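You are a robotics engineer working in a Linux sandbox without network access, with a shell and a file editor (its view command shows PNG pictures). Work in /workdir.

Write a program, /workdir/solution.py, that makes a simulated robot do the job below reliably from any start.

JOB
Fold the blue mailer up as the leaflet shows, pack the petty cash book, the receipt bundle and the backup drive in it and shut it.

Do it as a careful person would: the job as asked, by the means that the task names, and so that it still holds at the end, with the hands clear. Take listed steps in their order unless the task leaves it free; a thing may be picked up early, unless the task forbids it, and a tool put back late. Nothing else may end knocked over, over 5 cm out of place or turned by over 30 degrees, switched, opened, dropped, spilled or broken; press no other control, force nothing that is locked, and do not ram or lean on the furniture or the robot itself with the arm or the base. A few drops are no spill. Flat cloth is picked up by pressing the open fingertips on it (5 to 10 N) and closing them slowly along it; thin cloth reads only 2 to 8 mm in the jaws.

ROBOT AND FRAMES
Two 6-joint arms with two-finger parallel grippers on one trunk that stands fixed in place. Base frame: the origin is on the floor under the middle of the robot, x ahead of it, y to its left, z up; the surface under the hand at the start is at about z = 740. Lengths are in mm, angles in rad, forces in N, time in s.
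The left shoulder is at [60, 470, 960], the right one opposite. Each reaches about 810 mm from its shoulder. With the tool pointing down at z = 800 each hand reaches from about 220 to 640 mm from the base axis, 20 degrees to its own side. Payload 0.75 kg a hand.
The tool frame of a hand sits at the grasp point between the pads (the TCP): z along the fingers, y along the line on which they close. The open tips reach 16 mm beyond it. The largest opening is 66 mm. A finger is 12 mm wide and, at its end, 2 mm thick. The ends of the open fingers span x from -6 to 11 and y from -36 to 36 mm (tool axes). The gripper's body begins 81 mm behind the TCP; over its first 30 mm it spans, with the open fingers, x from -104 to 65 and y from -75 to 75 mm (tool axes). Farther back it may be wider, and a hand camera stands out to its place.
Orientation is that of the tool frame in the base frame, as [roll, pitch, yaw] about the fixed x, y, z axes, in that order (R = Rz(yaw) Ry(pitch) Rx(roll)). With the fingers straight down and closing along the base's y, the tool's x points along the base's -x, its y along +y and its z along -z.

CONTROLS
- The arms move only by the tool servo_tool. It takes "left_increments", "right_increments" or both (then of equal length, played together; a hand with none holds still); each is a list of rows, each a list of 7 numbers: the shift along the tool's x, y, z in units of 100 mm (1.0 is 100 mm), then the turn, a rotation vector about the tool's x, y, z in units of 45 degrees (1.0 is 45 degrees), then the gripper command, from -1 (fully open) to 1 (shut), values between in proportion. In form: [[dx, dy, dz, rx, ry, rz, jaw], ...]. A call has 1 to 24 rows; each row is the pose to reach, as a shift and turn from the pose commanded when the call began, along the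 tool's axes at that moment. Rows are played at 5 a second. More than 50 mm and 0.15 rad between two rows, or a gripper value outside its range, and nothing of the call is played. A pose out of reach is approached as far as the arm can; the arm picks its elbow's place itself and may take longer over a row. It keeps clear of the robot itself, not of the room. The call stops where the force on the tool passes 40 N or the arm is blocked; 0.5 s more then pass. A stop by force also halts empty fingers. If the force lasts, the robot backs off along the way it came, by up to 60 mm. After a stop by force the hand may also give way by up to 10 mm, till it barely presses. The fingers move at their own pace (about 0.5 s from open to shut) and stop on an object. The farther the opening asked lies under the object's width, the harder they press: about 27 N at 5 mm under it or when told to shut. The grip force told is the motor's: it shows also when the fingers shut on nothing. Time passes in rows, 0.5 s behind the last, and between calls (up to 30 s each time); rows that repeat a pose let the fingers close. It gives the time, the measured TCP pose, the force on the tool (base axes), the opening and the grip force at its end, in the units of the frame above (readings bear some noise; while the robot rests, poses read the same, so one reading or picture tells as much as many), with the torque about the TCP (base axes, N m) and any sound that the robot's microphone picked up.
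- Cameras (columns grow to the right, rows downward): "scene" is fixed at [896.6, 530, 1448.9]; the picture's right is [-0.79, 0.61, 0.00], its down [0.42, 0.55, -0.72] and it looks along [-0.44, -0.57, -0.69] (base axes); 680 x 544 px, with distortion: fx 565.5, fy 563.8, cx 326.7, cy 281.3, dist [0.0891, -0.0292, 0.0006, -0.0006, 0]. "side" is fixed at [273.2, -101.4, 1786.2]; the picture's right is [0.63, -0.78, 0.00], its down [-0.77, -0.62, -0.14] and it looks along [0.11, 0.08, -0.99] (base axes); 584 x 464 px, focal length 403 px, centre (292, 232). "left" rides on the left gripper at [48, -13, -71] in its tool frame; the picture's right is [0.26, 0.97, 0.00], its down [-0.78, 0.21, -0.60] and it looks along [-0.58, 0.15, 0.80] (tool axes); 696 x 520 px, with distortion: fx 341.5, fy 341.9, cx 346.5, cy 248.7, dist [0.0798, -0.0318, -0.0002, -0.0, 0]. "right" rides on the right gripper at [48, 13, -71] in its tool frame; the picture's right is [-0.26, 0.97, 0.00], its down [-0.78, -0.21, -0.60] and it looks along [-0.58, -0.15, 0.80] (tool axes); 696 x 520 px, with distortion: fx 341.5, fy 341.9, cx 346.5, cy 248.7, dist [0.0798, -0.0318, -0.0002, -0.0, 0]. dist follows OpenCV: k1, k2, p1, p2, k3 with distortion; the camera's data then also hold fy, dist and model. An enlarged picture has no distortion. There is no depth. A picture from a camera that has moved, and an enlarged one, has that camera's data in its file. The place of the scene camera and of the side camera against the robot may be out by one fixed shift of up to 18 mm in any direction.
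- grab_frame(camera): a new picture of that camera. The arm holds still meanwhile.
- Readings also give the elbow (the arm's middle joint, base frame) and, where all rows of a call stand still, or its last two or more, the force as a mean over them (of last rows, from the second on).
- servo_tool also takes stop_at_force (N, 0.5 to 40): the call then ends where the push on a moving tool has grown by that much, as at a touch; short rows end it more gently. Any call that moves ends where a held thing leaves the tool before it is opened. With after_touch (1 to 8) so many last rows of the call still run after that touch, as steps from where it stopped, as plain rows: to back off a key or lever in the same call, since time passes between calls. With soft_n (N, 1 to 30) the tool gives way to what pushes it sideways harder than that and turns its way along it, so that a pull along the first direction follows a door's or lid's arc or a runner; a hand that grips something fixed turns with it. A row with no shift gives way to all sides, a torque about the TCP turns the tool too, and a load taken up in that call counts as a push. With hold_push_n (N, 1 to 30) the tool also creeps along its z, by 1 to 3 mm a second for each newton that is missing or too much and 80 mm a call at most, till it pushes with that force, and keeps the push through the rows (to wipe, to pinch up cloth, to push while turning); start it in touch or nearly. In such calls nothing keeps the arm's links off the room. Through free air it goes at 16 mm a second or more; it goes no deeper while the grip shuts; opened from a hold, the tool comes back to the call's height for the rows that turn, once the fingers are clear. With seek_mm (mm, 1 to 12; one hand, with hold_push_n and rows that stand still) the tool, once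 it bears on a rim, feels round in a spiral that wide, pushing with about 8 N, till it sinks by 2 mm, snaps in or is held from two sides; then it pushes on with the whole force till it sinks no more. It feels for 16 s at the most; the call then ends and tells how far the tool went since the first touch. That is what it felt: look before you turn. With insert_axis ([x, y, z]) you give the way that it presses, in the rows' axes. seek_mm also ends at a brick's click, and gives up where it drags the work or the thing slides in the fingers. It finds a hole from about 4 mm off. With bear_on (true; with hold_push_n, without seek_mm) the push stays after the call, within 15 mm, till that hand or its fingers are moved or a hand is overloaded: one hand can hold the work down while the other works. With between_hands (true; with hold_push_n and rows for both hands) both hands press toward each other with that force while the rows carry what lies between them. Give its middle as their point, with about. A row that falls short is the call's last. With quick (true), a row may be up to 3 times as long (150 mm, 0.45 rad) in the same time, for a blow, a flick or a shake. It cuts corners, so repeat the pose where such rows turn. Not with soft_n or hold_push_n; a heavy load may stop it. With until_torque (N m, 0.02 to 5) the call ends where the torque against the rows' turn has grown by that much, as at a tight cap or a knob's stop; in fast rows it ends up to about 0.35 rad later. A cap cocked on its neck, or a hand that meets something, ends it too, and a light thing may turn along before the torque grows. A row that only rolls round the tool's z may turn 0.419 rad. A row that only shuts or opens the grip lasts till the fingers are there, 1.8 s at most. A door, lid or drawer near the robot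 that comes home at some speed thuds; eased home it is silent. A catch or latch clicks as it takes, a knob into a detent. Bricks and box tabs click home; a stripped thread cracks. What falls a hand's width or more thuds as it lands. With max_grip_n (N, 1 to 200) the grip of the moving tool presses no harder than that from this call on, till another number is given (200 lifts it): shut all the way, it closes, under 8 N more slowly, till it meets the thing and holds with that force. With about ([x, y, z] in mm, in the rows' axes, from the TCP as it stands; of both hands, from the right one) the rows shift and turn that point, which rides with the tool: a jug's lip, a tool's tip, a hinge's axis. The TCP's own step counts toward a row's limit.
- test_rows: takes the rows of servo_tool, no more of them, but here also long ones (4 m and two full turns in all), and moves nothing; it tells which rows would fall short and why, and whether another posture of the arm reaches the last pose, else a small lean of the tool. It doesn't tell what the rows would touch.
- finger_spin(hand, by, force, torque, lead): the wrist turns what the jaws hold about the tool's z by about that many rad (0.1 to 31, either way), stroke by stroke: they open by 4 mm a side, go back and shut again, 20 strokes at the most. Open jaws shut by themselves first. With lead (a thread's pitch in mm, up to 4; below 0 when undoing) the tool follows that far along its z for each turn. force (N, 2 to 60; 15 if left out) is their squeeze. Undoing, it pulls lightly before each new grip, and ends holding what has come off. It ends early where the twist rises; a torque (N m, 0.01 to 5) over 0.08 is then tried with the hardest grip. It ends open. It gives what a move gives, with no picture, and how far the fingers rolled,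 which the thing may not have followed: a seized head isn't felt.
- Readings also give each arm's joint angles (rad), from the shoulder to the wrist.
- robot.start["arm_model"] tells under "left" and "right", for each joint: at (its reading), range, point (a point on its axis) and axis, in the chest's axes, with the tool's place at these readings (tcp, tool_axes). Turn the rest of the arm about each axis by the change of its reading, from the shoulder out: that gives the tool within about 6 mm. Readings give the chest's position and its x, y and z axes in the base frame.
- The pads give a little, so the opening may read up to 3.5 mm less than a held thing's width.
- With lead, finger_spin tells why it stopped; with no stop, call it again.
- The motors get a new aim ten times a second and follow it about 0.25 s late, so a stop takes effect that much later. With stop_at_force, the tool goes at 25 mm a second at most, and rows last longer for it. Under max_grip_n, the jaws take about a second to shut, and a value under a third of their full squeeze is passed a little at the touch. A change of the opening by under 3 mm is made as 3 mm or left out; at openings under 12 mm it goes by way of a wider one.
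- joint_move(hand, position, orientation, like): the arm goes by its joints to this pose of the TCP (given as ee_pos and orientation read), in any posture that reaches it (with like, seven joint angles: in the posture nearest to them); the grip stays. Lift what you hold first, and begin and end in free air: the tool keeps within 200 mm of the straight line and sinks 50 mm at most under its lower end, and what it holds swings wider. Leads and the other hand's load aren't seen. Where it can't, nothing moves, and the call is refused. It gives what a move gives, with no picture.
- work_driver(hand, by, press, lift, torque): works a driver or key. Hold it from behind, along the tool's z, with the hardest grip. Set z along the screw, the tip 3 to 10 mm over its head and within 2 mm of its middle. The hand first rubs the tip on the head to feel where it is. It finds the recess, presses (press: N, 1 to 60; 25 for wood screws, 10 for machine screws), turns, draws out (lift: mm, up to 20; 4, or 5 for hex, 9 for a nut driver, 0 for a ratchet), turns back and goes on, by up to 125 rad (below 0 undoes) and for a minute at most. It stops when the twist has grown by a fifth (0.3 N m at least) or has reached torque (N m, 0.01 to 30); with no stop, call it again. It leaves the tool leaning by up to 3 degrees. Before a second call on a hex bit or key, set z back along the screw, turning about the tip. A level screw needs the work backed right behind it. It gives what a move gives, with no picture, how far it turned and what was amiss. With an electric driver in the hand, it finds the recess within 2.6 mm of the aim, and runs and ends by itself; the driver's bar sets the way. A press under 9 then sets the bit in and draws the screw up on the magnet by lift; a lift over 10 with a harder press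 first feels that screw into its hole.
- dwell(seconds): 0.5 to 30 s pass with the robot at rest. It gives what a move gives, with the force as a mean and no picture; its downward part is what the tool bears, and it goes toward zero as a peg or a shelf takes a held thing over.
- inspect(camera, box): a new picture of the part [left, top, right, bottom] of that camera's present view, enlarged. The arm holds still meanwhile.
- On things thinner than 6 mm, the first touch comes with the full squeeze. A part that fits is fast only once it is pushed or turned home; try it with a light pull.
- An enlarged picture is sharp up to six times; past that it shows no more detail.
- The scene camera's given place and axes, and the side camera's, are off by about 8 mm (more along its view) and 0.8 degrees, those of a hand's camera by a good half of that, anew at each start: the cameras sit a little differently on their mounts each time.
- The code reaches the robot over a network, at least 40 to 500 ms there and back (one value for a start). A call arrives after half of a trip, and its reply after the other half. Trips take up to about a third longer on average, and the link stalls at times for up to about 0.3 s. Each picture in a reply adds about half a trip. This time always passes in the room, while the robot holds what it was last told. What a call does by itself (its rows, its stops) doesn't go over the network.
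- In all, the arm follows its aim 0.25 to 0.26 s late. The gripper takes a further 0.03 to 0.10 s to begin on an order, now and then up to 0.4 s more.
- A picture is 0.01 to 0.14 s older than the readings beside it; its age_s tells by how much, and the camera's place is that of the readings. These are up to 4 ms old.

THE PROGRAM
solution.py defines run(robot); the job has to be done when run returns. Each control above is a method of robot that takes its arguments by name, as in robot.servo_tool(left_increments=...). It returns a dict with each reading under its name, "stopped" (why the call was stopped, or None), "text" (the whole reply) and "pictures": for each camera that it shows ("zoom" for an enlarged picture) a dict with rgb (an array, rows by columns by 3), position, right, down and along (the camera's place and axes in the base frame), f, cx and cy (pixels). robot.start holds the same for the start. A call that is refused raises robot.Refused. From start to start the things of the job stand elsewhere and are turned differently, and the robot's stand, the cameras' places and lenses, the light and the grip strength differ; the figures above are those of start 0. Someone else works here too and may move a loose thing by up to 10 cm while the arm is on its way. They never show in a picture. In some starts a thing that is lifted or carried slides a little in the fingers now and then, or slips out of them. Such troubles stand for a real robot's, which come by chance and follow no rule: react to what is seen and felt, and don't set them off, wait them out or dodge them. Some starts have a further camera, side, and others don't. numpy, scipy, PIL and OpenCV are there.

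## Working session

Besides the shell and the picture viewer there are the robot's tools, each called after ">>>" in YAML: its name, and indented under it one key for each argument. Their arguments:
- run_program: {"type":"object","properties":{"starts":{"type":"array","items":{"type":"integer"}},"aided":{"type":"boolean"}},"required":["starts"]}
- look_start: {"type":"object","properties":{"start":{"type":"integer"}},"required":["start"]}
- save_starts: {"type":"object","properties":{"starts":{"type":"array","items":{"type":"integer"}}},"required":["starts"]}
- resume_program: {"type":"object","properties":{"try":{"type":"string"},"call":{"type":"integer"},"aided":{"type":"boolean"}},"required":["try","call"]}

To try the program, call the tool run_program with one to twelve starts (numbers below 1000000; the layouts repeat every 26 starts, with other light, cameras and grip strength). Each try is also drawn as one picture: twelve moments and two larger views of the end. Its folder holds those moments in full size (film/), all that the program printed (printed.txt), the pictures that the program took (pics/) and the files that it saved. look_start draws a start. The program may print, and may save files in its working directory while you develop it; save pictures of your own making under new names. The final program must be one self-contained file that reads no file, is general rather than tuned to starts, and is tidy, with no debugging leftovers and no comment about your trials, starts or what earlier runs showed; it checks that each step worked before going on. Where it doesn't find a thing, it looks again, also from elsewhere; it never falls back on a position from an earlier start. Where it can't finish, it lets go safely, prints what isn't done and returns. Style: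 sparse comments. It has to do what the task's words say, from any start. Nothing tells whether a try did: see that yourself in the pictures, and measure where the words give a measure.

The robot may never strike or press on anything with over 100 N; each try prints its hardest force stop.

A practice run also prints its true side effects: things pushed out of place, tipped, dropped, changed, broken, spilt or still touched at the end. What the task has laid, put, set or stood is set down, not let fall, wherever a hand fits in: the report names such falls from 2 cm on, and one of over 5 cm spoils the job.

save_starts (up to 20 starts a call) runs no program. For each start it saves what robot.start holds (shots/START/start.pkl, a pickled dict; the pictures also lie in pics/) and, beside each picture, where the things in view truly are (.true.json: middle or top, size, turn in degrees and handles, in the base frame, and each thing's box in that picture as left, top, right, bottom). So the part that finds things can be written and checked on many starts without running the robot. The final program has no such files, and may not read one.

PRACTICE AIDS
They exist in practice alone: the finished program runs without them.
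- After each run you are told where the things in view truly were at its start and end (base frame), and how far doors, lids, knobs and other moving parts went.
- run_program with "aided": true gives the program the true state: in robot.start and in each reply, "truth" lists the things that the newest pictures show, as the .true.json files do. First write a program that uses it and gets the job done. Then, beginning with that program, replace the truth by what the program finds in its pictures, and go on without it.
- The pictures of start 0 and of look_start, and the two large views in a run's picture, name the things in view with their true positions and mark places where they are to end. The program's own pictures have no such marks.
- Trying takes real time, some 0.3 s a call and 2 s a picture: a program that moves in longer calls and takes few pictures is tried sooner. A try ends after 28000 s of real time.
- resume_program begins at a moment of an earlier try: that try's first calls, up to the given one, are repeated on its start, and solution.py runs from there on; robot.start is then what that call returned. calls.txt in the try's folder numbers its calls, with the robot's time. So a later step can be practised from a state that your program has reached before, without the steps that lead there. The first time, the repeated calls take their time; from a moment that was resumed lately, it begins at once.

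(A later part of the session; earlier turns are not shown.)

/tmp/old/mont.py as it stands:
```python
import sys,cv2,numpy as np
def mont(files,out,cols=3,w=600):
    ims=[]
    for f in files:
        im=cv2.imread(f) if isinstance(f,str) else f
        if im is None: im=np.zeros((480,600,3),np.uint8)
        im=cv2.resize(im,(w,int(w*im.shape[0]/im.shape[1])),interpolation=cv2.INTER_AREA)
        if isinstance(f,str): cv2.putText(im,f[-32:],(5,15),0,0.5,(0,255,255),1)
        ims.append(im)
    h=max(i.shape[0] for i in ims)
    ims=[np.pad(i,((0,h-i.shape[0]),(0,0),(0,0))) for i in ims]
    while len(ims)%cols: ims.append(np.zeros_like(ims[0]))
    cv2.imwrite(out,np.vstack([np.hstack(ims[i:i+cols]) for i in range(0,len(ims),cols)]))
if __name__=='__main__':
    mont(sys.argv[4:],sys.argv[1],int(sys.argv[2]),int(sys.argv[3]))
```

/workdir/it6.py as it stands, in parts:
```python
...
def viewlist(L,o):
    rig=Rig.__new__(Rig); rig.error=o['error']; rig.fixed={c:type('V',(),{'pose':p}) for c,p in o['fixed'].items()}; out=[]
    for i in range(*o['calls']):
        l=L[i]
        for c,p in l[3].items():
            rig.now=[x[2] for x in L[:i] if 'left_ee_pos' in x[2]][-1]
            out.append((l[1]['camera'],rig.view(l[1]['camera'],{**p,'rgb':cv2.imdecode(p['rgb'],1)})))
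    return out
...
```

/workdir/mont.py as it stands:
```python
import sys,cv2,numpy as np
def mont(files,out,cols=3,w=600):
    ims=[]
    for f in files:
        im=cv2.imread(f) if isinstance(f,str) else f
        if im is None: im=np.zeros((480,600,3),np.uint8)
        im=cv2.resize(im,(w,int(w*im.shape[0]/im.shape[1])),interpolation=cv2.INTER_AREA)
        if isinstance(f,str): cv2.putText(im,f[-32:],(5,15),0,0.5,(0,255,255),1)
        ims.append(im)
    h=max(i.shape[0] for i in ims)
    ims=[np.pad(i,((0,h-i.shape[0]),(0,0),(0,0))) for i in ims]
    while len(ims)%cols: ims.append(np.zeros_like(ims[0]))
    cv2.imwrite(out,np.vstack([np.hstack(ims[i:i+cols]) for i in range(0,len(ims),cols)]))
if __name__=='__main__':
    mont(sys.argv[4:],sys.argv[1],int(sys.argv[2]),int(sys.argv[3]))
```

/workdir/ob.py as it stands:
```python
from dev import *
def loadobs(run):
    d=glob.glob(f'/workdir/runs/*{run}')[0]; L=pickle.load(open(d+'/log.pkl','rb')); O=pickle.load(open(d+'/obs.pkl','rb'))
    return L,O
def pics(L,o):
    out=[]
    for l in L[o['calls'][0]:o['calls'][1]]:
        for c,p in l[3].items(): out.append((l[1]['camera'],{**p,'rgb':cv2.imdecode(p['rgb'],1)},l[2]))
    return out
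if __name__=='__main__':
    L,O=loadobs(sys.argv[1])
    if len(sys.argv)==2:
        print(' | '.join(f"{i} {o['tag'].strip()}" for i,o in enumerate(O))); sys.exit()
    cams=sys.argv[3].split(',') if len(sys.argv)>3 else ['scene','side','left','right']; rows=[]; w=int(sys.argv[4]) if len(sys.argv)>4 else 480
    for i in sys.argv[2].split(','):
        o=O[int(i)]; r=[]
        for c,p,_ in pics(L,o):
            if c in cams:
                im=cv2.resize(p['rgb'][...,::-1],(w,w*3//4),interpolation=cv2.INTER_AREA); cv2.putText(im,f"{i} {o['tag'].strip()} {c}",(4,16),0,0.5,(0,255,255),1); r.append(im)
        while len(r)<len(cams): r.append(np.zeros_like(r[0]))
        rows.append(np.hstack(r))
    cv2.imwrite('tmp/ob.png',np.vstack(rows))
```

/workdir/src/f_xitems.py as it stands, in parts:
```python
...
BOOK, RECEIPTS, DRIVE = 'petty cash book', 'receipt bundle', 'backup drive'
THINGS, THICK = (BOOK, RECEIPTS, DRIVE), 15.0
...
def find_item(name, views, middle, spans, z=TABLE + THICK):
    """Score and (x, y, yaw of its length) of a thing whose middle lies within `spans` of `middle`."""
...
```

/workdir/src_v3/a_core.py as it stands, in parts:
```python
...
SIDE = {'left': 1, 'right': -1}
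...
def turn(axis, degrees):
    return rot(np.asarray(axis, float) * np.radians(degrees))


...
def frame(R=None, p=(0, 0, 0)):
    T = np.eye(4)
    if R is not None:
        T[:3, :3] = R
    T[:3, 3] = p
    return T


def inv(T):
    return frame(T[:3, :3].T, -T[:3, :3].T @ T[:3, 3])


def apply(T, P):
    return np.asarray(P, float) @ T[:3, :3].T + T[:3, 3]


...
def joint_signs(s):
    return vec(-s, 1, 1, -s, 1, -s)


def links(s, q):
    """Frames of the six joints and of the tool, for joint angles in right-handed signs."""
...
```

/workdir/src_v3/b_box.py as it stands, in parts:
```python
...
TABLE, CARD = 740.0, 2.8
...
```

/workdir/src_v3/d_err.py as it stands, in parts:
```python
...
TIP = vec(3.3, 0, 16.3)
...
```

```bash
cd /workdir; cat src/b_box.py; cat sim2d.py | head -120
```

```text
# ---------------------------------------------------------------- the mailer

TABLE, CARD = 740.0, 2.8
HALF_U, HALF_V, HEIGHT, LID = 66.5, 108.3, 68.8, 130.2


def arc(centre, radius, a0, a1, n=5):
    return [(centre[0] + radius * cosd(a), centre[1] + radius * sind(a)) for a in np.linspace(a0, a1, n)]


def mirrored(half):
    return half + [(u, -v) for u, v in half[::-1] if v]


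def build_panels():
    """name: (parent, point on the crease, crease axis, outline) on the flat blank; u runs to the lid, v to the left."""
    panels = {
        'floor': (None, None, None, mirrored([(66.5, 108.3), (-66.5, 108.3)])),
        'front': ('floor', (-66.5, 0), Y, mirrored([(-66.5, 105.3), (-135.2, 105.3)] + arc((-135.2, 0), 10.5, 90, 0))),
        'back': ('floor', (66.5, 0), -Y, mirrored([(135.3, 105.3), (66.5, 105.3)])),
        'lid': ('back', (135.3, 0), -Y, mirrored([(265.5, 97.3), (135.3, 97.3)])),
        'tuck': ('lid', (265.5, 0), -Y, mirrored(arc((307.5, 73), 19.5, 0, 90) + [(265.5, 92.5)])),
    }
    ear = [(133.5, 105.3), (130.8, 143), (118, 167.5), (73, 167.5), (70, 164.5), (70, 105.3)]
    wing = [(258.5, 97.3), (236, 157.5), (192.5, 157.5), (177.3, 148.5), (163.7, 138.8), (150.5, 126.5), (141.3, 112.5),
            (138, 97.3)]
    for s, k in ((1, 'L'), (-1, 'R')):
        for name, parent, crease, outline in (
                ('earB', 'back', 105, ear), ('earF', 'front', 105, [(-u, v) for u, v in ear]), ('wing', 'lid', 97, wing),
                ('outer', 'floor', 108.3, [(67.7, 108.3), (67.7, 177.5), (-67.7, 177.5), (-67.7, 108.3)]),
                ('top', 'outer' + k, 177.3, [(63.6, 177.5), (63.6, 184.2), (-63.6, 184.2), (-63.6, 177.5)]),
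                ('inner', 'top' + k, 184.2, [(63.6, 184.2), (60.7, 251.5), (-60.7, 251.5), (-63.6, 184.2)])):
            panels[name + k] = (parent, (0, s * crease), s * X, [(u, s * v) for u, v in outline])
    for name, (parent, point, axis, outline) in panels.items():
        outline = np.array(outline, float)
        if cv2.contourArea(outline.astype(np.float32), True) < 0:
            outline = outline[::-1]
        panels[name] = (parent, None if point is None else vec(*point, 0), axis, outline)
    return panels


PANELS = build_panels()
CREASES = [name for name in PANELS if name != 'floor']


def panel_frames(pose, angles):
    """Where each panel's flat coordinates lie in the base frame; z = 0 is the middle of the card."""
    out = {'floor': pose}
    for name in CREASES:
        parent, point, axis, _ = PANELS[name]
        R = turn(axis, angles.get(name, 0.0))
        out[name] = out[parent] @ frame(R, point - R @ point)
    return out


def on_table(x, y, yaw):
    return frame(turn(Z, yaw), (x, y, TABLE + CARD / 2))


def inside(outline, P):
    a, b = outline, np.roll(outline, -1, 0)
    u, v = P[:, :1], P[:, 1:2]
    spans = (a[:, 1] > v) != (b[:, 1] > v)
    cross = a[:, 0] + (v - a[:, 1]) * (b[:, 0] - a[:, 0]) / np.where(b[:, 1] == a[:, 1], 1, b[:, 1] - a[:, 1])
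    return (spans & (u < cross)).sum(1) % 2 == 1


def rim_samples(outline, step):
    """Points along an outline, with their outward normals."""
    points, normals = [], []
    for a, b in zip(outline, np.roll(outline, -1, 0)):
        length = np.linalg.norm(b - a)
        n = max(1, int(round(length / step)))
        points += [a + (b - a) * (i + 0.5) / n for i in range(n)]
        normals += [vec(b[1] - a[1], a[0] - b[0]) / length] * n
    return np.pad(points, ((0, 0), (0, 1))), np.pad(normals, ((0, 0), (0, 1)))


def on_blank(P):
    return np.any([inside(p[3], P) for p in PANELS.values()], 0)


def blank_rim():
    points, normals = map(np.vstack, zip(*[rim_samples(p[3], 5) for p in PANELS.values()]))
    free = ~on_blank(points + 2 * normals) & ~on_blank(points + 5 * normals)
    return points[free], normals[free]


RIM, RIM_NORMALS = blank_rim()
import numpy as np, cv2
from scipy.optimize import minimize
R2=lambda a:np.array([[np.cos(a),-np.sin(a)],[np.sin(a),np.cos(a)]])
def ccw(P):
    P=np.array(P,float); return P if cv2.contourArea(P.astype(np.float32),True)>0 else P[::-1]
def depth(poly,P):
    e=np.roll(poly,-1,0)-poly; n=np.c_[e[:,1],-e[:,0]]; n/=np.linalg.norm(n,axis=1)[:,None]
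    d=P@n.T-(n*poly).sum(1); i=d.argmax(1); return -d[np.arange(len(P)),i],n[i]
class Chain:
    def __init__(s,origin,a0,lengths,k,q,mu,hi=None,static=()):
        s.o,s.a0,s.L,s.k,s.mu=np.array(origin,float),np.radians(a0),lengths,np.array(k)*1000.,mu
        s.q=np.radians(q); s.rest=s.q.copy(); s.hi=np.radians(hi if hi is not None else [999]*len(q)); s.static=[ccw(p) for p in static]; s.F=np.zeros(2)
    def rects(s,q):
        p,a,out=s.o,s.a0,[]
        for L,x in zip(s.L,q):
            a=a+x; R=R2(a); out.append(np.array([[0,-1.4],[L,-1.4],[L,1.4],[0,1.4]])@R.T+p); p=p+R[:,0]*L
        return out
    def contacts(s,q,polys):
        C=[]
        for i,r in enumerate(s.rects(q)):
            for j,P in enumerate(polys):
                d,n=depth(P,r)
                C+=[(i,j,r[m],n[m],d[m]) for m in np.flatnonzero(d>-1.0)]
                d,n=depth(r,P)
                C+=[(i,j,P[m],-n[m],d[m]) for m in np.flatnonzero(d>-1.0)]
        return C
    def jac(s,q,i,p):
        J=np.zeros((2,len(q)))
        for m,r in enumerate(s.rects(q)[:i+1]):
            d=p-(r[0]+r[3])/2; J[:,m]=(-d[1],d[0])
        return J
    def step(s,old,new,dt):
        old,new=old+s.static,new+s.static; C=s.contacts(s.q,old); rows=[]
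        for i,j,p,n,d in C:
            A=np.linalg.lstsq(np.c_[old[j],np.ones(len(old[j]))],new[j],rcond=None)[0]; v=np.r_[p,1]@A-p
            J=s.jac(s.q,i,p); t=np.array([-n[1],n[0]]); rows.append((d+n@v,-n@J,-t@v,t@J,s.mu if j<len(old)-len(s.static) else 0.4,n,t,j))
        x=np.zeros(len(s.q)); K=15.
        if rows: d0,Jn,t0,Jt,mu=[np.array([r[k] for r in rows]) for k in range(5)]
        else: d0=t0=mu=np.zeros(0); Jn=Jt=np.zeros((0,len(x)))
        N=K*np.maximum(np.array([c[4] for c in C]),0) if C else d0; damp=s.k*0.03/dt
        for it in range(6):
            def f(x):
                e=s.q+x-s.rest; d=np.maximum(d0+Jn@x,0); t=t0+Jt@x; r=np.sqrt(t*t+1e-4); h=np.maximum(s.q+x-s.hi,0)
                return (0.5*(s.k*e*e+damp*x*x+5e4*h*h).sum()+0.5*K*d@d+(mu*N*r).sum(), s.k*e+damp*x+5e4*h+K*d@Jn+(mu*N*t/r)@Jt)
            x=minimize(f,x,jac=True,method='BFGS',options={'gtol':1e-2,'maxiter':40}).x; N=0.5*N+0.5*K*np.maximum(d0+Jn@x,0)
        x=x*min(1,0.03/(np.abs(x).max()+1e-9)); s.q=s.q+x; s.N=N.sum()
        th=np.radians(11); up=np.minimum(0.6*s.q,s.q-th*0.9); dn=s.q+th
        s.rest+=dt/2.5*(np.maximum(up-s.rest,0)-np.maximum(s.rest-dn,0))
def hand(tip,axis,gap,kind='y'):
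    """tip = inner corner of the finger on the right of `axis`... both fingers and the rail"""
    z=np.array([np.cos(np.radians(axis)),np.sin(np.radians(axis))]); y=np.array([-z[1],z[0]]); c=np.array(tip)-y*gap/2
    T=lambda P:ccw([c+y*a+z*b for a,b in P]); g=gap/2
    if kind=='x': return [T([(-5.3,0),(5.3,0),(30,-60),(25,-91),(-25,-91),(-30,-60)])]
    F=[(g,0),(g+2,0),(g+20,-36),(g+22,-60),(g+22,-91),(g+3.5,-91),(g+2.5,-36)]
    return [T(F),T([(-a,b) for a,b in F]),T([(-75,-92),(75,-92),(75,-113),(-75,-113)])]
def play(ch,way,make,x0,speed=20,name='tmp/m.png',log=True):
    ims=[]; way=np.array(way,float)
    for a,b in zip(way,way[1:]):
        n=int(max(np.abs(b-a).max()*1.3/0.5,8)); dt=0.5/speed
        for i in range(n): ch.step(make(a+(b-a)*i/n),make(a+(b-a)*(i+1)/n),dt)
        if log: print(b,np.degrees(ch.q).round(),'rest',np.degrees(ch.rest).round(),'N',round(ch.N,1))
        im=np.full((200,260,3),255,np.uint8); D=lambda P:np.c_[P[:,0]-x0,195-P[:,1]].round().astype(np.int32)
        for P in make(b)+ch.static: cv2.fillPoly(im,[D(P)],(90,90,90))
        for P in ch.rects(ch.q): cv2.fillPoly(im,[D(P)],(200,80,0))
        ims.append(im)
    while len(ims)%6: ims.append(im*0)
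    cv2.imwrite(name,np.vstack([np.hstack(ims[i:i+6]) for i in range(0,len(ims),6)]))
```

```bash
cd /workdir; grep -h -E "  pried .*(top|inner)" runs/05[134]_start*/trace.txt | grep -o -E "(outer|top|inner)[LR]=[0-9]+( (outer|top|inner)[LR]=[0-9]+)*" | tr '\n' ';'; echo; cat hh1.py; cat s1.py | head -30; ls -la runs/054_start60/*.pkl | head -30
```

```text
topR=20 innerR=37;topL=40 innerL=16;topR=17 innerR=43;topL=24 innerL=36;topR=39 innerR=16;topL=36 innerL=17;topR=17 innerR=43;topR=16 innerR=42;topR=16 innerR=45;topR=35 innerR=17;outerL=3 topL=16 innerL=40;topR=37 innerR=17;outerL=4 topL=43 innerL=15;topR=17 innerR=43;topR=38 innerR=16;topL=19 innerL=37;outerR=3 topR=35 innerR=16;innerL=3;outerL=12 topL=17 innerL=47;topR=16 innerR=43;outerL=6 topL=32 innerL=16;outerR=4 topR=33 innerR=20;outerL=3 topL=34 innerL=18;topR=25 innerR=29;topL=35 innerL=18;topR=17 innerR=39;topL=36 innerL=19;topR=32 innerR=24;outerL=3 topL=24 innerL=30;topR=36 innerR=20;outerL=11 topL=18 innerL=48;topR=38 innerR=19;topL=16 innerL=45;outerR=4 topR=32 innerR=18;outerL=12 topL=38 innerL=18;topR=38 innerR=18;topL=19 innerL=37;topR=38 innerR=17;topL=16 innerL=50;topR=21 innerR=37;topL=29 innerL=25;topR=18 innerR=37;topL=25 innerL=29;topR=36 innerR=17;topL=38 innerL=18;outerR=3 topR=34 innerR=18;outerL=10 topL=16 innerL=46;topR=38 innerR=16;topL=22 innerL=36;topR=22 innerR=35;topL=37 innerL=19;topR=36 innerR=18;topL=17 innerL=43;outerR=10 topR=36 innerR=19;topL=22 innerL=35;topR=27 innerR=28;topL=26 innerL=30;topR=36 innerR=20;topL=20 innerL=38;outerR=8 topR=34 innerR=17;topL=23 innerL=31;topR=38 innerR=18;topL=18 innerL=38;
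from cl import *
from ob import loadobs
for d in sorted(glob.glob('runs/053_*')):
    L,O=loadobs(d[5:])
    for i,o in enumerate(O):
        if o['tag']=='rocked' and O[i+1]['tag']!='rocked':
            r=L[o['calls'][0]-1][2]; nxt=L[o['calls'][1]:o['calls'][1]+3]
            def Q(r,h): return np.delete(r[h+'_joint angles'],2)*joint_signs(SIDE[h])+np.radians(o['error'][h][:6])
            out=[]
            for rr in (r,nxt[0][2]):
                A,B=[arm_hulls(SIDE[h],Q(rr,h),rr[h+'_gripper_width']) for h in HANDS]
                g={f'{na}-{nb}':gap(a,b) for na,a in zip(NAMES,A) for nb,b in zip(NAMES,B) if 'upper' not in(na,nb)}
                k=min(g,key=g.get); out.append(f'{k}={g[k]:.0f}')
            roller='left' if 'left_increments' in nxt[0][1] else 'right'; holder='right' if roller=='left' else 'left'
            print(d[9:],roller[0],out,'holderF',*[np.round(x[holder+'_force']).astype(int) for x in (r,nxt[0][2],nxt[1][2])],'w',*[round(x[roller+'_gripper_width']) for x in (r,nxt[0][2],nxt[1][2])],'STOP' if nxt[1][2]['stopped'] else '')
from sim2d import *
import sys
def make0(e):
    def make(p):
        t=np.radians(p[2]); lower=p[:2]+e+p[3]*np.array([np.cos(t),-np.sin(t)])
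        return hand(lower,-90-p[2],p[3])
    return make
def trial(g,mu,e,way,name,log):
    ch=Chain((108.3,1.4),0,[69,6.9,67.3],[.23]*3,[0,g/2,g/2],mu,hi=[90.5,92,92],static=[[(0,0),(400,0),(400,-30),(0,-30)]])
    ez=3+67*np.sin(np.radians(g)); ev=184+67*np.cos(np.radians(g)); z=max(ez-15,4)
    W=[(ev+16,z,50,0),(ev,z,50,0)]+way
    cross=[]; st=ch.step
    def step(*a):
        st(*a); r=ch.rects(ch.q)[2]; tip=(r[1]+r[2])/2
        if tip[0]<106.4 and not cross: cross.append(round(tip[1]))
    ch.step=step
    play(ch,W,make0(np.array(e,float)),40,name=name,log=log); print(g,mu,e,np.degrees(ch.q).round(),'cross z',cross)
way=[(222,40,50,0),(198,66,50,0),(170,88,48,0),(140,101,44,20),(112,104,38,52),(88,100,34,62),(68,86,24,56),(58,68,12,56),(60,52,4,52),(70,38,0,42),(86,29,0,25),(100,26,0,10)]
trial(28,0.8,(0,0),way,'tmp/m.png',True)
for g,mu,e in((18,1.1,(3,3)),(18,0.6,(-3,-3)),(35,0.5,(3,-3)),(35,1.1,(-3,3))): trial(g,mu,e,way,'tmp/a.png',False)
-rw-r--r-- 1 agent agent     8890 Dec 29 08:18 runs/054_start60/ck_0.pkl
-rw-r--r-- 1 agent agent     9356 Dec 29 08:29 runs/054_start60/ck_1.pkl
-rw-r--r-- 1 agent agent     9326 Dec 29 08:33 runs/054_start60/ck_2.pkl
-rw-r--r-- 1 agent agent     9354 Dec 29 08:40 runs/054_start60/ck_3.pkl
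-rw-r--r-- 1 agent agent     7968 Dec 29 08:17 runs/054_start60/ck_cal.pkl
-rw-r--r-- 1 agent agent     9344 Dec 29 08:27 runs/054_start60/ck_front.pkl
-rw-r--r-- 1 agent agent     9309 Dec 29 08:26 runs/054_start60/ck_frontstart.pkl
-rw-r--r-- 1 agent agent     9300 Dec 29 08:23 runs/054_start60/ck_pose2.pkl
-rw-r--r-- 1 agent agent     9448 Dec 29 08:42 runs/054_start60/ck_priedL.pkl
-rw-r--r-- 1 agent agent     9354 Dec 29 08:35 runs/054_start60/ck_priedR.pkl
-rw-r--r-- 1 agent agent     9455 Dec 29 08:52 runs/054_start60/ck_raisedL.pkl
-rw-r--r-- 1 agent agent     9383 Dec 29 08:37 runs/054_start60/ck_raisedR.pkl
-rw-r--r-- 1 agent agent 64096774 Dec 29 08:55 runs/054_start60/log.pkl
-rw-r--r-- 1 agent agent   417722 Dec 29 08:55 runs/054_start60/obs.pkl
```

```bash
cd /workdir; cat > bt1.py <<'E'
from cl import *
from ob import loadobs
import sys
N={'outer wall':'o','wall top':'t','inner wall':'i'}
for d in sys.argv[1:]:
    L,O=loadobs(d)
    for i,o in enumerate(O):
        if o['tag']=='top held':
            c=o['calls'][0]; h='left' if 'left_increments' in L[c-2][1] else 'right'; s=SIDE[h]; other='right' if s>0 else 'left'
            G=frame(turn(Z,o['found'][0][2]),(*o['found'][0][:2],TABLE))
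            for n in range(c-5,c):
                r=L[n][2]; q=np.delete(r[h+'_joint angles'],2)*joint_signs(s)+np.radians(o['error'][h][:6]); T=inv(G)@links(s,q)[-1]
                w=r[h+'_gripper_width']; p=[apply(T,TIP+Y*k*w/2) for k in (1,-1)]; p=max(p,key=lambda x:x[2])
                tr={t['name']:t for t in r.get('truth') or []}
                a=[tr.get(f'blue mailer {h} {k}',{}).get('now') for k in N]
                print(d[-2:],h[0],L[n][0][:5],len(L[n][1].get(h+'_increments',[])),(p*(1,s,1)).round(1),a,np.round(r[h+'_force']),np.round(r[other+'_force']),tr.get('blue mailer',{}).get('tilt'))
            print()
E
python3 bt1.py 054_start60 054_start45 054_start55 2>&1 | cut -c1-170
```

```text
60 r servo 6 [-21.9 181.4  34.9] [41.1, 20.7, 7.0] [-3. -2.  4.] [ 1. -1. 24.] 0
60 r servo 1 [-20.7 179.4  35.4] [41.1, 20.7, 7.0] [-3. -2.  3.] [ 0. -1. 25.] 0
60 r servo 24 [-21.3  88.9  71.9] [89.0, 83.1, 14.3] [-4. -3.  6.] [ 1. -2. 24.] 0
60 r servo 5 [-19.2  88.9  54.2] [90.3, 99.7, 44.2] [-3. -1.  8.] [ 1. -1. 24.] 0
60 r dwell 0 [-19.2  88.3  54.2] [90.3, 99.5, 44.5] [-1.  0.  7.] [ 1. -1. 24.] 0

60 l servo 13 [-22.  229.7  96.2] [43.1, 3.3, 26.9] [ 2. -0.  3.] [ 0.  0. 23.] 0
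60 l servo 6 [-21.2 180.3  36.8] [43.1, 3.3, 26.9] [-3.  2.  5.] [ 1.  0. 21.] 0
60 l servo 24 [-19.6  91.2  72.9] [90.4, 26.0, 87.4] [-3.  5.  6.] [ 1.  0. 22.] 0
60 l servo 5 [-21.2  91.6  50.2] [89.5, 23.8, 128.9] [-4.  4.  5.] [ 1. -1. 22.] 0
60 l dwell 0 [-21.   91.9  48.8] [89.5, 22.7, 129.5] [-3.  3.  4.] [ 0. -0. 23.] 0

45 r servo 6 [-22.5 180.4  35.1] [42.3, 19.3, 6.7] [-4. -2.  4.] [ 0. -1. 24.] 0
45 r servo 1 [-21.2 179.1  35.6] [42.3, 19.3, 6.7] [-3. -2.  3.] [ 1. -2. 22.] 0
45 r servo 24 [-21.2  90.8  71.1] [90.4, 86.7, 13.6] [-5. -6.  7.] [ 1. -2. 22.] 0
45 r servo 5 [-21.   89.2  50.7] [90.3, 99.6, 48.3] [-2. -0.  6.] [ 0. -1. 24.] 0
45 r dwell 0 [-20.9  88.9  50.3] [90.3, 99.6, 48.4] [-2.  0.  5.] [ 1. -2. 23.] 0

45 l servo 6 [-23.7 179.9  34.7] [42.3, 4.6, 24.9] [-3.  1.  3.] [ 2.  1. 22.] 0
45 l servo 1 [-22.7 178.2  35.7] [42.3, 4.6, 24.9] [-0.  1. -4.] [ 1.  2. 22.] 0
45 l servo 24 [-19.5  90.4  72.7] [90.4, 62.3, 44.5] [-3.  5.  7.] [ 1.  2. 22.] 0
45 l servo 5 [-21.   90.6  51.1] [88.9, 98.1, 50.8] [-3.  2.  4.] [ 1.  1. 21.] 0
45 l dwell 0 [-21.   89.9  50.6] [88.9, 98.2, 51.0] [-2.  0.  5.] [ 1.  0. 22.] 0

55 r servo 6 [-22.  180.4  34.4] [40.7, 21.4, 4.9] [-4. -2.  4.] [ 1. -1. 23.] 0
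55 r servo 1 [-23.8 178.4  34.6] [40.7, 21.4, 4.9] [ 0.  1. -4.] [ 1. -1. 23.] 0
55 r servo 24 [-21.9  89.1  71.2] [89.4, 87.6, 11.9] [-5. -4.  6.] [ 0. -2. 22.] 0
55 r servo 5 [-20.5  90.6  49.6] [89.6, 98.6, 57.0] [-2. -1.  5.] [ 1. -1. 23.] 0
55 r dwell 0 [-20.2  90.6  49.2] [89.3, 98.4, 57.0] [-2. -1.  4.] [ 2. -1. 23.] 0

55 l servo 6 [-21.7 181.4  36.3] [42.1, 9.3, 18.6] [-4.  2.  3.] [ 3.  2. 20.] 0
55 l servo 1 [-23.1 178.5  36.5] [42.1, 9.3, 18.6] [-2.  2.  4.] [ 2.  3. 20.] 0
55 l servo 24 [-19.2  89.8  71.4] [90.4, 77.7, 32.9] [-3.  4.  7.] [ 3.  2. 20.] 0
55 l servo 5 [-19.5  89.4  54.7] [88.9, 98.4, 48.0] [-2.  2.  8.] [ 3.  2. 20.] 0
55 l dwell 0 [-19.5  90.   53.8] [88.9, 98.4, 50.3] [-0.  1.  5.] [ 2.  2. 21.] 0
```

```bash
cd /workdir; awk '/== 5/,/== 8/' runs/054_start56/trace.txt | cut -c1-220; echo; awk '/== 4/,/== 5/' runs/054_start65/trace.txt | tail -22 | cut -c1-250; echo; grep -B6 -A12 TROUBLE runs/054_start40/trace.txt | cut -c1-200; sed -n '1576,1579p;1598,1600p' solution.py
```

```text
== 5 packing the petty cash book
> packing the petty cash book 0
1170   gripped [404 5 1.1]  |r p[  38 -434    4] m[0 0 0] F[-4 -1  5] w55 #73
    took p[ 442 -430  262]e[-1 -1 -2] z773 t1
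1182   set [404 5 1.0]  |r p[ -9 -13   5] m[ 0 -1  0] F[-1 -1  6] w55 #74
1191 obs [402 3 1.1]  #75
MARK 5 call 725
== 6 packing the receipt bundle
> packing the receipt bundle 0
1224   gripped [402 3 0.9]  |r p[-107 -430    3] m[-1  0 -1] F[0 0 5] w55 #76
    took r[ 294 -429  166]e[-5  1 -2] z774 t0
TROUBLE packing the receipt bundle the receipt bundle slipped <lambda>:1711 put_in:1681
1236   trouble [402 3 1.0]  |l p[-47 289 193] m[-2  2  3] F[0 1 0] w66 |r p[ -23 -199  103] m[-1  1  3] F[ 1  1 -1] w66 ^row 8 (right hand): the held thing left the tool; the comma #77
1251 obs [402 3 1.1]  #78
> packing the receipt bundle 1
1269 items #79 pics16 r[ 335 -386   17]e[-3  3 -1] z748 t0 
1298   gripped [402 3 1.0]  |r p[ -65 -388    3] m[-1  0 -1] F[ 1 -1  6] w55 #80
    took r[ 335 -387   18]e[-3 -1  0] z774 t0
1312   set [402 3 1.0]  |r p[ -8 -12  26] m[1 0 6] F[-6 -9 10] w55 #81
1320 obs [400 2 0.6]  #82
MARK 6 call 827
== 7 packing the backup drive
> packing the backup drive 0
1333   gripped [400 2 0.6]  |l p[ 41 476   4] m[0 2 0] F[0 0 6] w54 #83
    took b[433 476 173]e[ 2 -3 -1] z773 t0
1347   set [400 2 0.6]  |l p[-10   9  38] m[-1 -3  3] F[-7  7  3] w54 #84
1355 obs [400 2 0.6]  #85
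MARK 7 call 854
== 8 folding the wings

940   roll [400 8 -0.5] innerL=61 |l p[-24  99   9] m[-2 -3  2] F[ 0 -2  3] w44 #67
TROUBLE rolling a side wall in stopped in row 6 (right hand): the force on the tool passed its limit at 40 N (the readings are from after the stop); the commanded pose is now the me attempt:1624 roll_side:1578 go:615
943   trouble [402 1 -0.5] topL=69 innerL=111 |l p[-21  99  13] m[0 0 0] F[ 0 -2  1] w8 |r p[-13 -56   4] m[0 0 0] F[-3 -2  0] w0 ^row 6 (right hand): the force on the tool passed its limit  #68
996 obs [397 7 0.0] earFL=86 outerL=51 topL=56 innerL=59 #69 pics8
> rolling a side wall in 1
1025 obs [397 7 -0.3]  #70 e.earBL+4 e.earFL+6
MARK raisedL call 643
1043   roll [397 7 0.0] earFL=90 outerL=89 topL=77 innerL=85 |l p[-22 100   8] m[ 0 -2  0] F[ 0 -2  3] w43 #71
1047   pinched [396 6 0.6] topL=68 innerL=112 |l p[-24 103  12] m[-2 -2 -3] F[  6 -12  -3] w8 #72
1052   rocked [394 8 0.8] topL=79 innerL=101 |l p[-26 105  12] m[-4 -2 -1] F[-7  5  7] w10 #73
1056   rocked [394 8 0.8] topL=82 innerL=98 |l p[-26 108  11] m[-4 -2 -1] F[-5  1 12] w15 ~heard: click, click #74
1067 obs [395 7 0.6]  #75 e.earFL+4 e.place[ 0.2 -3.1 -0. ]
1087   pressed [395 7 0.6] topL=87 innerL=92 |l p[ -8 102  72] m[-3 -1 -1] F[  9 -12  22] w0 #76
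TROUBLE rolling a side wall in stopped in row 2 (right hand): the force on the tool passed its limit at 40 N (the readings are from after the stop); the commanded pose is now the me attempt:1627 press_side:1599 stand_by:1100
1092   trouble [388 13 3.4] topL=80 innerL=99 |l p[-17 102 105] m[0 0 0] F[-4  6  1] w8 |r p[-17 -50   4] m[0 0 0] F[0 0 0] w0 ^row 2 (right hand): the force on the tool passed its limit  #77
1171 obs [388 13 3.4]  #78 pics8 e.earBL+7 e.earFL+4
> rolling a side wall in 2
1209 obs [388 13 3.5]  #79
1220   pressed [388 13 3.2] topL=95 innerL=86 |l p[ -6 103  74] m[-1 -1  1] F[  7 -10  26] w0 #80
1228 obs [388 13 3.3]  #81 e.place[ 0.1 -3.2  0.2]
MARK 4 call 739
== 5 packing the petty cash book

> folding the front wall 155
347   front held [409 -2 -3.6] front=152 earFL=-46 earFR=-46 |l p[18 35 31] m[ 1 -4  3] F[-10   7   9] w66 #24
360 obs [409 -2 -3.7] front=89 earFR=-22 #25
MARK front call 254
> folding the back wall 156
377 obs [410 -0 -3.6] earFL=-17 #26
TROUBLE folding the back wall the left arm cannot reach [550.  83. 795.] crease_back_wall:1449 push_back_wall:1437 go:615
383   trouble [410 -0 -3.6]  |l p[127 119  46] m[-2  0  1] F[-12   4   5] w0 |r p[ -18 -161    5] m[4 1 4] F[-1  1 23] w0 #27
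397 obs [410 -1 -3.6]  #28
> folding the back wall 160
> sliding the blank into place 0
411 obs [403 9 1.8]  #29
419 obs [404 11 2.0]  #30
439   back held [390 12 6.7] back=149 earBL=-30 wingL=18 earBR=-30 |l p[-2 83 36] m[ 2 -1  6] F[ 7 -2 11] w0 #31
446 obs [389 12 7.1] back=86 earBR=-12 #32
MARK 1 call 317
== 2 folding the ears in
> folding an ear 148
> sliding the blank into place 0
        self.angles.update(dict.fromkeys(names, 90))
        self.note('roll', h)
        rig.go(h, *self.jaws(s, (81, 9, -3, 36), (82, 12, -3, 31), (100, 12, -3, 0), (103, 13, 0, 0), *[(105, 15, 2, 0)] * 2), step=3)
        self.note('pinched', h)
        self.expect(50, **{name + LETTER[s]: 90 for name in ('outer', 'top', 'inner')})
        self.stand_by(s)
```

```bash
cd /workdir; head -12 runs/054_start56/trace.txt | cut -c1-250; echo; grep -B3 -A12 VISERR runs/054_start44/trace.txt | cut -c1-200; echo; grep -h -E " items |took" runs/054_start*/trace.txt | grep -o -E "pics[0-9]+|[prb]\[[^]]*\]e\[[^]]*\]" | sed -E 's/\[[^]]*\]e//' | tr '\n' ' ' | fold -w 250; cat src/f_xitems.py
```

```text
== 0 making room
65 cal [271.8  47.3 -22.4] gauge [-4.8  0.3 -0.5] cams ['scene', 'side'] of ['scene', 'right', 'left', 'side']
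MARK cal call 44
84 items #1 pics16 p[ 627 -231  276]e[-3 -2  0] z748 t0 rNone b[543 243 143]e[ 4 -3  0] z748 t0 ['receipt bundle']
VISERR receipt bundle
120 items #2 pics16 p[ 626 -231  276]e[-4 -2  0] z748 t0 r[ 294 -427  166]e[-2  4  0] z748 t0 b[431 476 173]e[ 1 -2  0] z748 t0 
159 items #3 pics16 p[ 440 -430  262]e[-5  1  0] z748 t0 r[ 294 -426  166]e[-2  5  0] z748 t0 b[435 475 173]e[ 5 -3  0] z748 t0 
MARK 0 call 119
== 1 raising the front and back walls
159 obs [277 47 -21.9]  #4
> lifting the back wall 7.5
> sliding the blank into place 0

MARK frontstart call 251
> folding the front wall 155
362   front held [407 -1 0.8] front=153 earFL=-52 earFR=-52 |l p[17 34 29] m[ 0 -4  1] F[-10   4   8] w66 #24
373 obs [407 -1 0.8] front=90 earFR=-26 #25 e.outerR-6 e.innerR+13 VISERR 
MARK front call 270
> folding the back wall 156
391 obs [408 0 1.0]  #26
411   back held [403 2 3.0] back=151 earBL=-40 earFL=-24 earBR=-40 |l p[ 1 84 39] m[3 0 3] F[ 7  0 10] w0 #27
419 obs [403 2 2.9] front=86 back=88 earBR=-18 #28
MARK 1 call 299
== 2 folding the ears in
> folding an ear 148
433 obs [403 2 3.0]  #29
452   earFL held [403 2 3.0] front=82 earBL=-18 earFL=146 |l p[-35  64  25] m[-1  0  0] F[ 3 -2 -3] w0 #30
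458 obs [403 2 3.0] earFL=86 #31
> folding an ear 148

pics4 p[-3 -3  0] r[-3 -1  0] b[  1 -10   0] pics4 p[-3 -3  0] r[-2  0 -1] b[ 4 -5 -1] pics4 p[-4 -2  0] r[-2  0 -1] b[ 4 -5 -1] p[-3 -1  0] r[-1 -1 -1] b[ 1  3 -1] pics9 p[-2 -4  2] r[-2  0  0] b[-8  4  4] pics3 p[-1 -2 -1] r[-4  0  0] b[-2  3 -2] p
ics3 p[-5 -2  0] r[-4  0  0] b[-2  3 -2] p[-2  1  0] r[-4  1  0] b[2 3 0] pics4 p[-4 -2  0] r[-2  1  0] b[-3 -3  0] pics4 p[-3 -3  0] r[-3  2  0] b[-4 -3  0] pics4 p[-4 -1  0] r[-3  2  0] b[-4 -2  0] p[-2  0  0] r[-5  2  0] b[-4 -1  0] pics4 p[-4 -3 
 0] r[-4  0 -2] b[ 1 -8  0] pics4 p[-5 -3  0] r[-3  1 -1] b[ 4 -4 -1] pics4 p[-6 -1  0] r[-3  1 -1] b[ 4 -4 -1] p[-2 -1 -2] r[-3 -1 -1] b[ 6 -1  0] pics4 p[-4 -2 -1] r[-1 -2  0] b[-1 -5  0] pics4 p[-4 -2 -1] r[-1 -2  0] b[-8 -3  0] pics4 p[-3 -2 -1] 
r[-1 -2  0] b[-7 -3  0] p[-2 -3  0] r[-1 -1  0] b[ 5 -4  0] pics16 p[-3 -2  0] b[ 4 -3  0] pics16 p[-4 -2  0] r[-2  4  0] b[ 1 -2  0] pics16 p[-5  1  0] r[-2  5  0] b[ 5 -3  0] p[-1 -1 -2] r[-5  1 -2] pics16 r[-3  3 -1] r[-3 -1  0] b[ 2 -3 -1] pics4 
p[-4 -6 -1] r[-3 -1  0] b[-7 -3  2] pics4 p[-4 -6  0] r[-7  0  0] b[-8 -5  0] pics4 p[-7 -2  0] r[-6  1  0] b[-8 -5  0] pics4 p[-2 -1  0] r[ 0 -1  0] b[-3  1 -1] pics4 p[-3 -1  0] r[-1 -1  0] b[-3  1 -1] pics4 p[-3 -1  0] r[-1 -1  0] b[-3  1 -1] p[1 
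2 0] r[ 1 -1  0] b[2 2 0] pics16 p[-3 -2  0] r[-2  0  0] b[ 4  0 -2] pics4 p[-3 -2  0] r[-2  0  0] b[ 2  6 -2] pics8 p[-3 -1  0] r[-2  0  0] b[ 2  6 -2] p[-2 -2  0] r[-2  1  0] b[4 5 0] pics4 p[-3 -4  0] r[-3 -3 -2] b[ 2 -8 -2] pics4 p[-3 -5  0] r[-2
 -1  0] b[-2  2 -1] pics4 p[-3 -3 -2] r[-2 -1  0] b[-2  1 -1] p[-2 -4 -2] r[-4 -1  0] b[ 0 -1 -1] pics4 p[-2 -1  0] r[-1  0  0] b[-6  8  3] pics4 p[-2 -1  0] r[-1  0  0] b[ 0  3 -1] pics4 p[-3 -1 -1] r[-1  0  0] b[ 0  3 -1] p[-1 -1 -1] r[-2  1  0] b[
6 3 0] pics8 p[-1  1  1] r[2 1 1] b[-3  6 -2] pics4 p[-1  0  1] r[3 4 0] b[-11   3  -2] pics4 p[0 3 0] r[2 5 0] b[-10   3  -2] p[6 3 0] r[3 3 0] b[-3  4  1] 

# ---------------------------------------------------------------- finding the three things

BOOK, RECEIPTS, DRIVE = 'petty cash book', 'receipt bundle', 'backup drive'
THINGS, THICK = (BOOK, RECEIPTS, DRIVE), 15.0
# patches of each top face: from, to along its length; from, to across it; brightness and redness against the table
LOOKS = {BOOK: [(-56, 56, -28, 28, -0.3, 1.0), (-56, 56, 21, 28, -0.7, 0.15), (14, 35, -17, 13, 0.0, 0.65)],
         RECEIPTS: [(-57.5, 57.5, -28, 28, 0.35, 0.0), (-50, 52, -22, 22, 0.22, 0.0), (-3, 3, -28, 28, 0.0, 0.75)],
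         DRIVE: [(-50, 50, -27, 27, -0.9, 0.0), (-17, 17, -21, 21, 0.25, 0.0)]}


def seen_at(view, points):
    """Brightness and redness at points, whether it is blue card, and how much the view of each is worth."""
    px, depth = view.project(points), apply(inv(view.pose), points)[..., 2]
    distance = np.linalg.norm(points - view.pose[:3, 3], axis=-1)
    steep = (view.pose[2, 3] - points[..., 2]) / distance
    red, green, blue = cv2.split(sample(view.rgb, px))
    tint, _, hidden = cv2.split(sample(view.signs, px))
    good = view.shows(px) & (depth > 0.55 * distance) & (hidden < 0.1) & (steep > 0.4)
    return (np.stack([np.log(red + green + blue + 30), np.log((red + 10) / (green + 10))], -1),
            (tint > 0.22) & (blue > 45), good * np.minimum(view.focal[0] / np.maximum(depth, 40), 1.2) ** 2 * steep ** 4)


def from_above(views, middle, spans, cell, z):
    """Brightness and redness at height z, merged over the views; the table and the blue card count as zero."""
    def grid(spans, cell):
        axes = [m + np.arange(-int(a / cell), int(a / cell) + 1) * cell for m, a in zip(middle, spans)]
        return np.stack(np.meshgrid(*axes, [z], indexing='ij'), -1)[:, :, 0]
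    points, around = grid(spans, cell), grid(np.maximum(spans, 200), 6)
    total, weights = np.zeros((*points.shape[:2], 2)), np.full(points.shape[:2], 1e-6)
    for view in views:
        signs, card, weight = seen_at(view, around)
        table = signs[(weight > 0) & ~card]
        if len(table) > 100:
            signs, card, weight = seen_at(view, points)
            total += (signs - np.median(table, 0)) * (weight * ~card)[..., None]
            weights += weight
    return points, np.clip(total / weights[..., None], (-1.2, -0.6), (0.7, 1.2)).astype(np.float32)


def match_item(name, picture, cell, yaws):
    """The best match of a thing's look: score, row and column of its middle, yaw."""
    half = int(68 / cell)
    size = (2 * half + 1,) * 2
    span = np.arange(-half, half + 1) * cell
    x, y = np.meshgrid(span, span, indexing='ij')
    energy = (cv2.blur(picture ** 2, size) - cv2.blur(picture, size) ** 2).sum(-1)[half:-half, half:-half] * x.size
    best = []
    for yaw in yaws:
        a, b, look = x * cosd(yaw) + y * sind(yaw), y * cosd(yaw) - x * sind(yaw), np.zeros((*size, 2))
        for a0, a1, b0, b1, *colour in LOOKS[name]:
            cover = np.clip(np.min([a - a0, a1 - a, b - b0, b1 - b], 0) / cell + 0.5, 0, 1)
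            look += (colour - look) * cover[..., None]
        look = (look - look.mean((0, 1))).astype(np.float32)
        own = np.sum(look ** 2)
        score = cv2.matchTemplate(picture, look, cv2.TM_CCORR) / np.sqrt(own * (np.maximum(energy, 0) + 0.15 * own))
        i, j = np.unravel_index(score.argmax(), score.shape)
        best.append((score[i, j], i + half, j + half, yaw))
    return max(best)


def find_item(name, views, middle, spans, z=TABLE + THICK):
    """Score and (x, y, yaw of its length) of a thing whose middle lies within `spans` of `middle`."""
    yaws = np.arange(0, 360 if name == BOOK else 180, 10)
    for cell in (3.0, 1.0):
        points, picture = from_above(views, middle, np.add(spans, 68), cell, z)
        score, i, j, yaw = match_item(name, picture, cell, yaws)
        middle, spans, yaws = points[i, j, :2], (12, 12), yaw + np.arange(-9, 10, 1.5)
    return score, vec(*middle, yaw)


def best_of(finds):
    return max(finds, key=lambda find: find[0])
```

```bash
cd /workdir; cat ob.py; cat it7.py; python3 mont.py tmp/m.png 2 680 runs/054_start56/film/*00*.png 2>&1 | tail -1; ls runs/054_start56/film runs/054_start56/pics | head -30
```

```text
from dev import *
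def loadobs(run):
    d=glob.glob(f'/workdir/runs/*{run}')[0]; L=pickle.load(open(d+'/log.pkl','rb')); O=pickle.load(open(d+'/obs.pkl','rb'))
    return L,O
def pics(L,o):
    out=[]
    for l in L[o['calls'][0]:o['calls'][1]]:
        for c,p in l[3].items(): out.append((l[1]['camera'],{**p,'rgb':cv2.imdecode(p['rgb'],1)},l[2]))
    return out
if __name__=='__main__':
    L,O=loadobs(sys.argv[1])
    if len(sys.argv)==2:
        print(' | '.join(f"{i} {o['tag'].strip()}" for i,o in enumerate(O))); sys.exit()
    cams=sys.argv[3].split(',') if len(sys.argv)>3 else ['scene','side','left','right']; rows=[]; w=int(sys.argv[4]) if len(sys.argv)>4 else 480
    for i in sys.argv[2].split(','):
        o=O[int(i)]; r=[]
        for c,p,_ in pics(L,o):
            if c in cams:
                im=cv2.resize(p['rgb'][...,::-1],(w,w*3//4),interpolation=cv2.INTER_AREA); cv2.putText(im,f"{i} {o['tag'].strip()} {c}",(4,16),0,0.5,(0,255,255),1); r.append(im)
        while len(r)<len(cams): r.append(np.zeros_like(r[0]))
        rows.append(np.hstack(r))
    cv2.imwrite('tmp/ob.png',np.vstack(rows))
from it6 import *
import dev
K=[0]
def from_above(views, middle, spans, cell, z):
    def grid(spans, cell):
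        axes = [m + np.arange(-int(a / cell), int(a / cell) + 1) * cell for m, a in zip(middle, spans)]
        return np.stack(np.meshgrid(*axes, [z], indexing='ij'), -1)[:, :, 0]
    points, around = grid(spans, cell), grid(np.maximum(spans, 200), 6)
    total, weights = np.zeros((*points.shape[:2], 2)), np.full(points.shape[:2], 1e-6)
    for view in views:
        signs, card, weight = seen_at(view, around)
        table = signs[(weight > 0) & ~card]
        if len(table) > 100:
            signs, card, weight = seen_at(view, points)
            signs=(signs - np.median(table, 0))*~card[...,None]
            weight=weight*np.exp(-K[0]*np.clip(signs[...,0],-1,0.5))
            total += signs * weight[..., None]
            weights += weight
    return points, np.clip(total / weights[..., None], (-1.2, -0.6), (0.7, 1.2)).astype(np.float32)
dev.from_above=from_above
def job(d):
    L,O=loadobs(d[5:]); out=[]
    for i,o in enumerate(O[:2]):
        if o['kind']!='items': continue
        V=viewlist(L,o); T={}
        for l in L[:o['calls'][1]]:
            for t in l[2].get('truth') or []: T[t['name']]=t
        vs=[v for c,v in V if c in HANDS]+list({c:v for c,v in V if c not in HANDS}.values())
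        vs2=[v for c,v in V if c in HANDS]+list({c:v for c,v in V if c=='scene'}.values())
        name=DRIVE; s=f'{d[5:8]}_{d[14:]} #{i} n{len(V)} {name[0]}'
        for W in (vs,vs2):
            for k in (0,1.5,3):
                K[0]=k; sc,pl=find_item(name,W,(500,0),(300,620)); e=np.abs(pl[:2]-o['gauge'][:2]-T[name]['centre'][:2]).max()
                s+=f' {sc:.2f}'+(f'e{e:<2.0f}' if e<25 else ' XX')
            # best false match
            c=np.array(T[name]['centre'][:2]); fs=[]
            for k in (0,1.5,3):
                K[0]=k; pts,pic=from_above(W,(500,0),np.add((300,620),68),3.0,TABLE+THICK); pic[np.linalg.norm(pts[...,:2]-c,axis=-1)<75]=0
                fs.append(match_item(name,pic,3.0,np.arange(0,180,10))[0])
            s+=' F'+'/'.join(f'{f:.2f}' for f in fs)+' |'
        out.append(s)
    return out
if __name__=='__main__':
    with Pool(2) as p:
        for r in p.imap(job,sorted(os.path.dirname(f) for f in glob.glob('runs/05[013]*/log.pkl'))): print('\n'.join(r),flush=True)
runs/054_start56/film:
00_0s.png
01_48s.png
02_108s.png
03_151s.png
04_281s.png
05_439s.png
06_605s.png
07_744s.png
08_1034s.png
09_1255s.png
10_1412s.png
11_1518s.png

runs/054_start56/pics:
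000_left.json
000_left.png
000_right.json
000_right.png
000_scene.json
000_scene.png
000_side.json
000_side.png
003_scene.json
003_scene.png
004_side.json
004_side.png
006_left.json
006_left.png
007_right.json
```

```bash
cd /workdir; cat it6.py | head -30; cat > tmp/v1.py <<'E'
import sys; sys.path.insert(0,'/workdir')
from it6 import *
L,O=loadobs('054_start56'); o=O[1]; V=viewlist(L,o)
print([c for c,v in V])
ims=[cv2.resize(np.ascontiguousarray(v.rgb[...,::-1]).astype(np.uint8),(400,300),interpolation=cv2.INTER_AREA) for c,v in V]
cv2.imwrite('tmp/m.png',np.vstack([np.hstack(ims[i:i+4]) for i in range(0,16,4)]))
for c,v in V:
    print(c,*[f'{find_item(n,[v],(500,0),(300,620))[0]:.2f}' for n in THINGS], find_item(RECEIPTS,[v],(464,-291),(20,20)))
E
python3 tmp/v1.py
```

```text
from tk import *
from multiprocessing import Pool
def viewlist(L,o):
    rig=Rig.__new__(Rig); rig.error=o['error']; rig.fixed={c:type('V',(),{'pose':p}) for c,p in o['fixed'].items()}; out=[]
    for i in range(*o['calls']):
        l=L[i]
        for c,p in l[3].items():
            rig.now=[x[2] for x in L[:i] if 'left_ee_pos' in x[2]][-1]
            out.append((l[1]['camera'],rig.view(l[1]['camera'],{**p,'rgb':cv2.imdecode(p['rgb'],1)})))
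    return out
def job(d):
    L,O=loadobs(d[5:]); out=[]
    for i,o in enumerate(O[:3]):
        if o['kind']!='items': continue
        V=viewlist(L,o); T={}
        for l in L[:o['calls'][1]]:
            for t in l[2].get('truth') or []: T[t['name']]=t
        sets={'all':[v for c,v in V],'hands':[v for c,v in V if c in HANDS],'scene':[v for c,v in V if c=='scene'][-1:],'side':[v for c,v in V if c=='side'][-1:]}
        for name in THINGS:
            s=f'{d[5:8]}_{d[14:]} #{i} n{len(V)} {name[0]}'
            for k,vs in sets.items():
                if not vs: continue
                sc,pl=find_item(name,vs,(500,0),(300,620)); e=np.abs(pl[:2]-o['gauge'][:2]-T[name]['centre'][:2]).max()
                s+=f' {k} {sc:.2f}'+('   ' if e<9 else f'e{e:.0f}' if e<25 else ' XX')
            out.append(s)
    return out
if __name__=='__main__':
    with Pool(2) as p:
        for r in p.imap(job,sorted(os.path.dirname(f) for f in glob.glob('runs/05[013]*/log.pkl'))): print('\n'.join(r),flush=True)
['left', 'right', 'scene', 'side', 'left', 'right', 'scene', 'side', 'left', 'right', 'scene', 'side', 'left', 'right', 'scene', 'side']
left 0.29 0.26 0.69 (np.float32(0.150578), array([ 476., -273.,    9.]))
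right 0.59 0.27 0.37 (np.float32(0.19373213), array([ 457., -287.,    0.]))
scene 0.77 0.41 0.43 (np.float32(0.4063902), array([ 456., -292.,    0.]))
side 0.81 0.69 0.66 (np.float32(0.6940822), array([ 456., -292.,    0.]))
left 0.32 0.31 0.39 (np.float32(0.0), array([ 431., -324.,  179.]))
right 0.32 0.32 0.39 (np.float32(0.087975584), array([ 460., -286.,    0.]))
scene 0.77 0.41 0.65 (np.float32(0.40644792), array([ 456., -292.,    0.]))
side 0.81 0.69 0.66 (np.float32(0.6940261), array([ 456., -292.,    0.]))
left 0.34 0.28 0.51 (np.float32(0.0), array([ 431., -324.,  179.]))
right 0.61 0.11 0.37 (np.float32(0.29933575), array([ 457. , -289. ,    1.5]))
scene 0.77 0.42 0.43 (np.float32(0.42414775), array([ 456., -292.,    0.]))
side 0.81 0.45 0.65 (np.float32(0.44726622), array([ 457., -292.,    0.]))
left 0.36 0.27 0.68 (np.float32(0.0), array([ 431., -324.,  179.]))
right 0.81 0.32 0.42 (np.float32(0.20814717), array([ 456., -290.,    0.]))
scene 0.77 0.45 0.65 (np.float32(0.45438275), array([ 456., -292.,    0.]))
side 0.81 0.35 0.48 (np.float32(0.36303452), array([ 457., -292.,    0.]))
```

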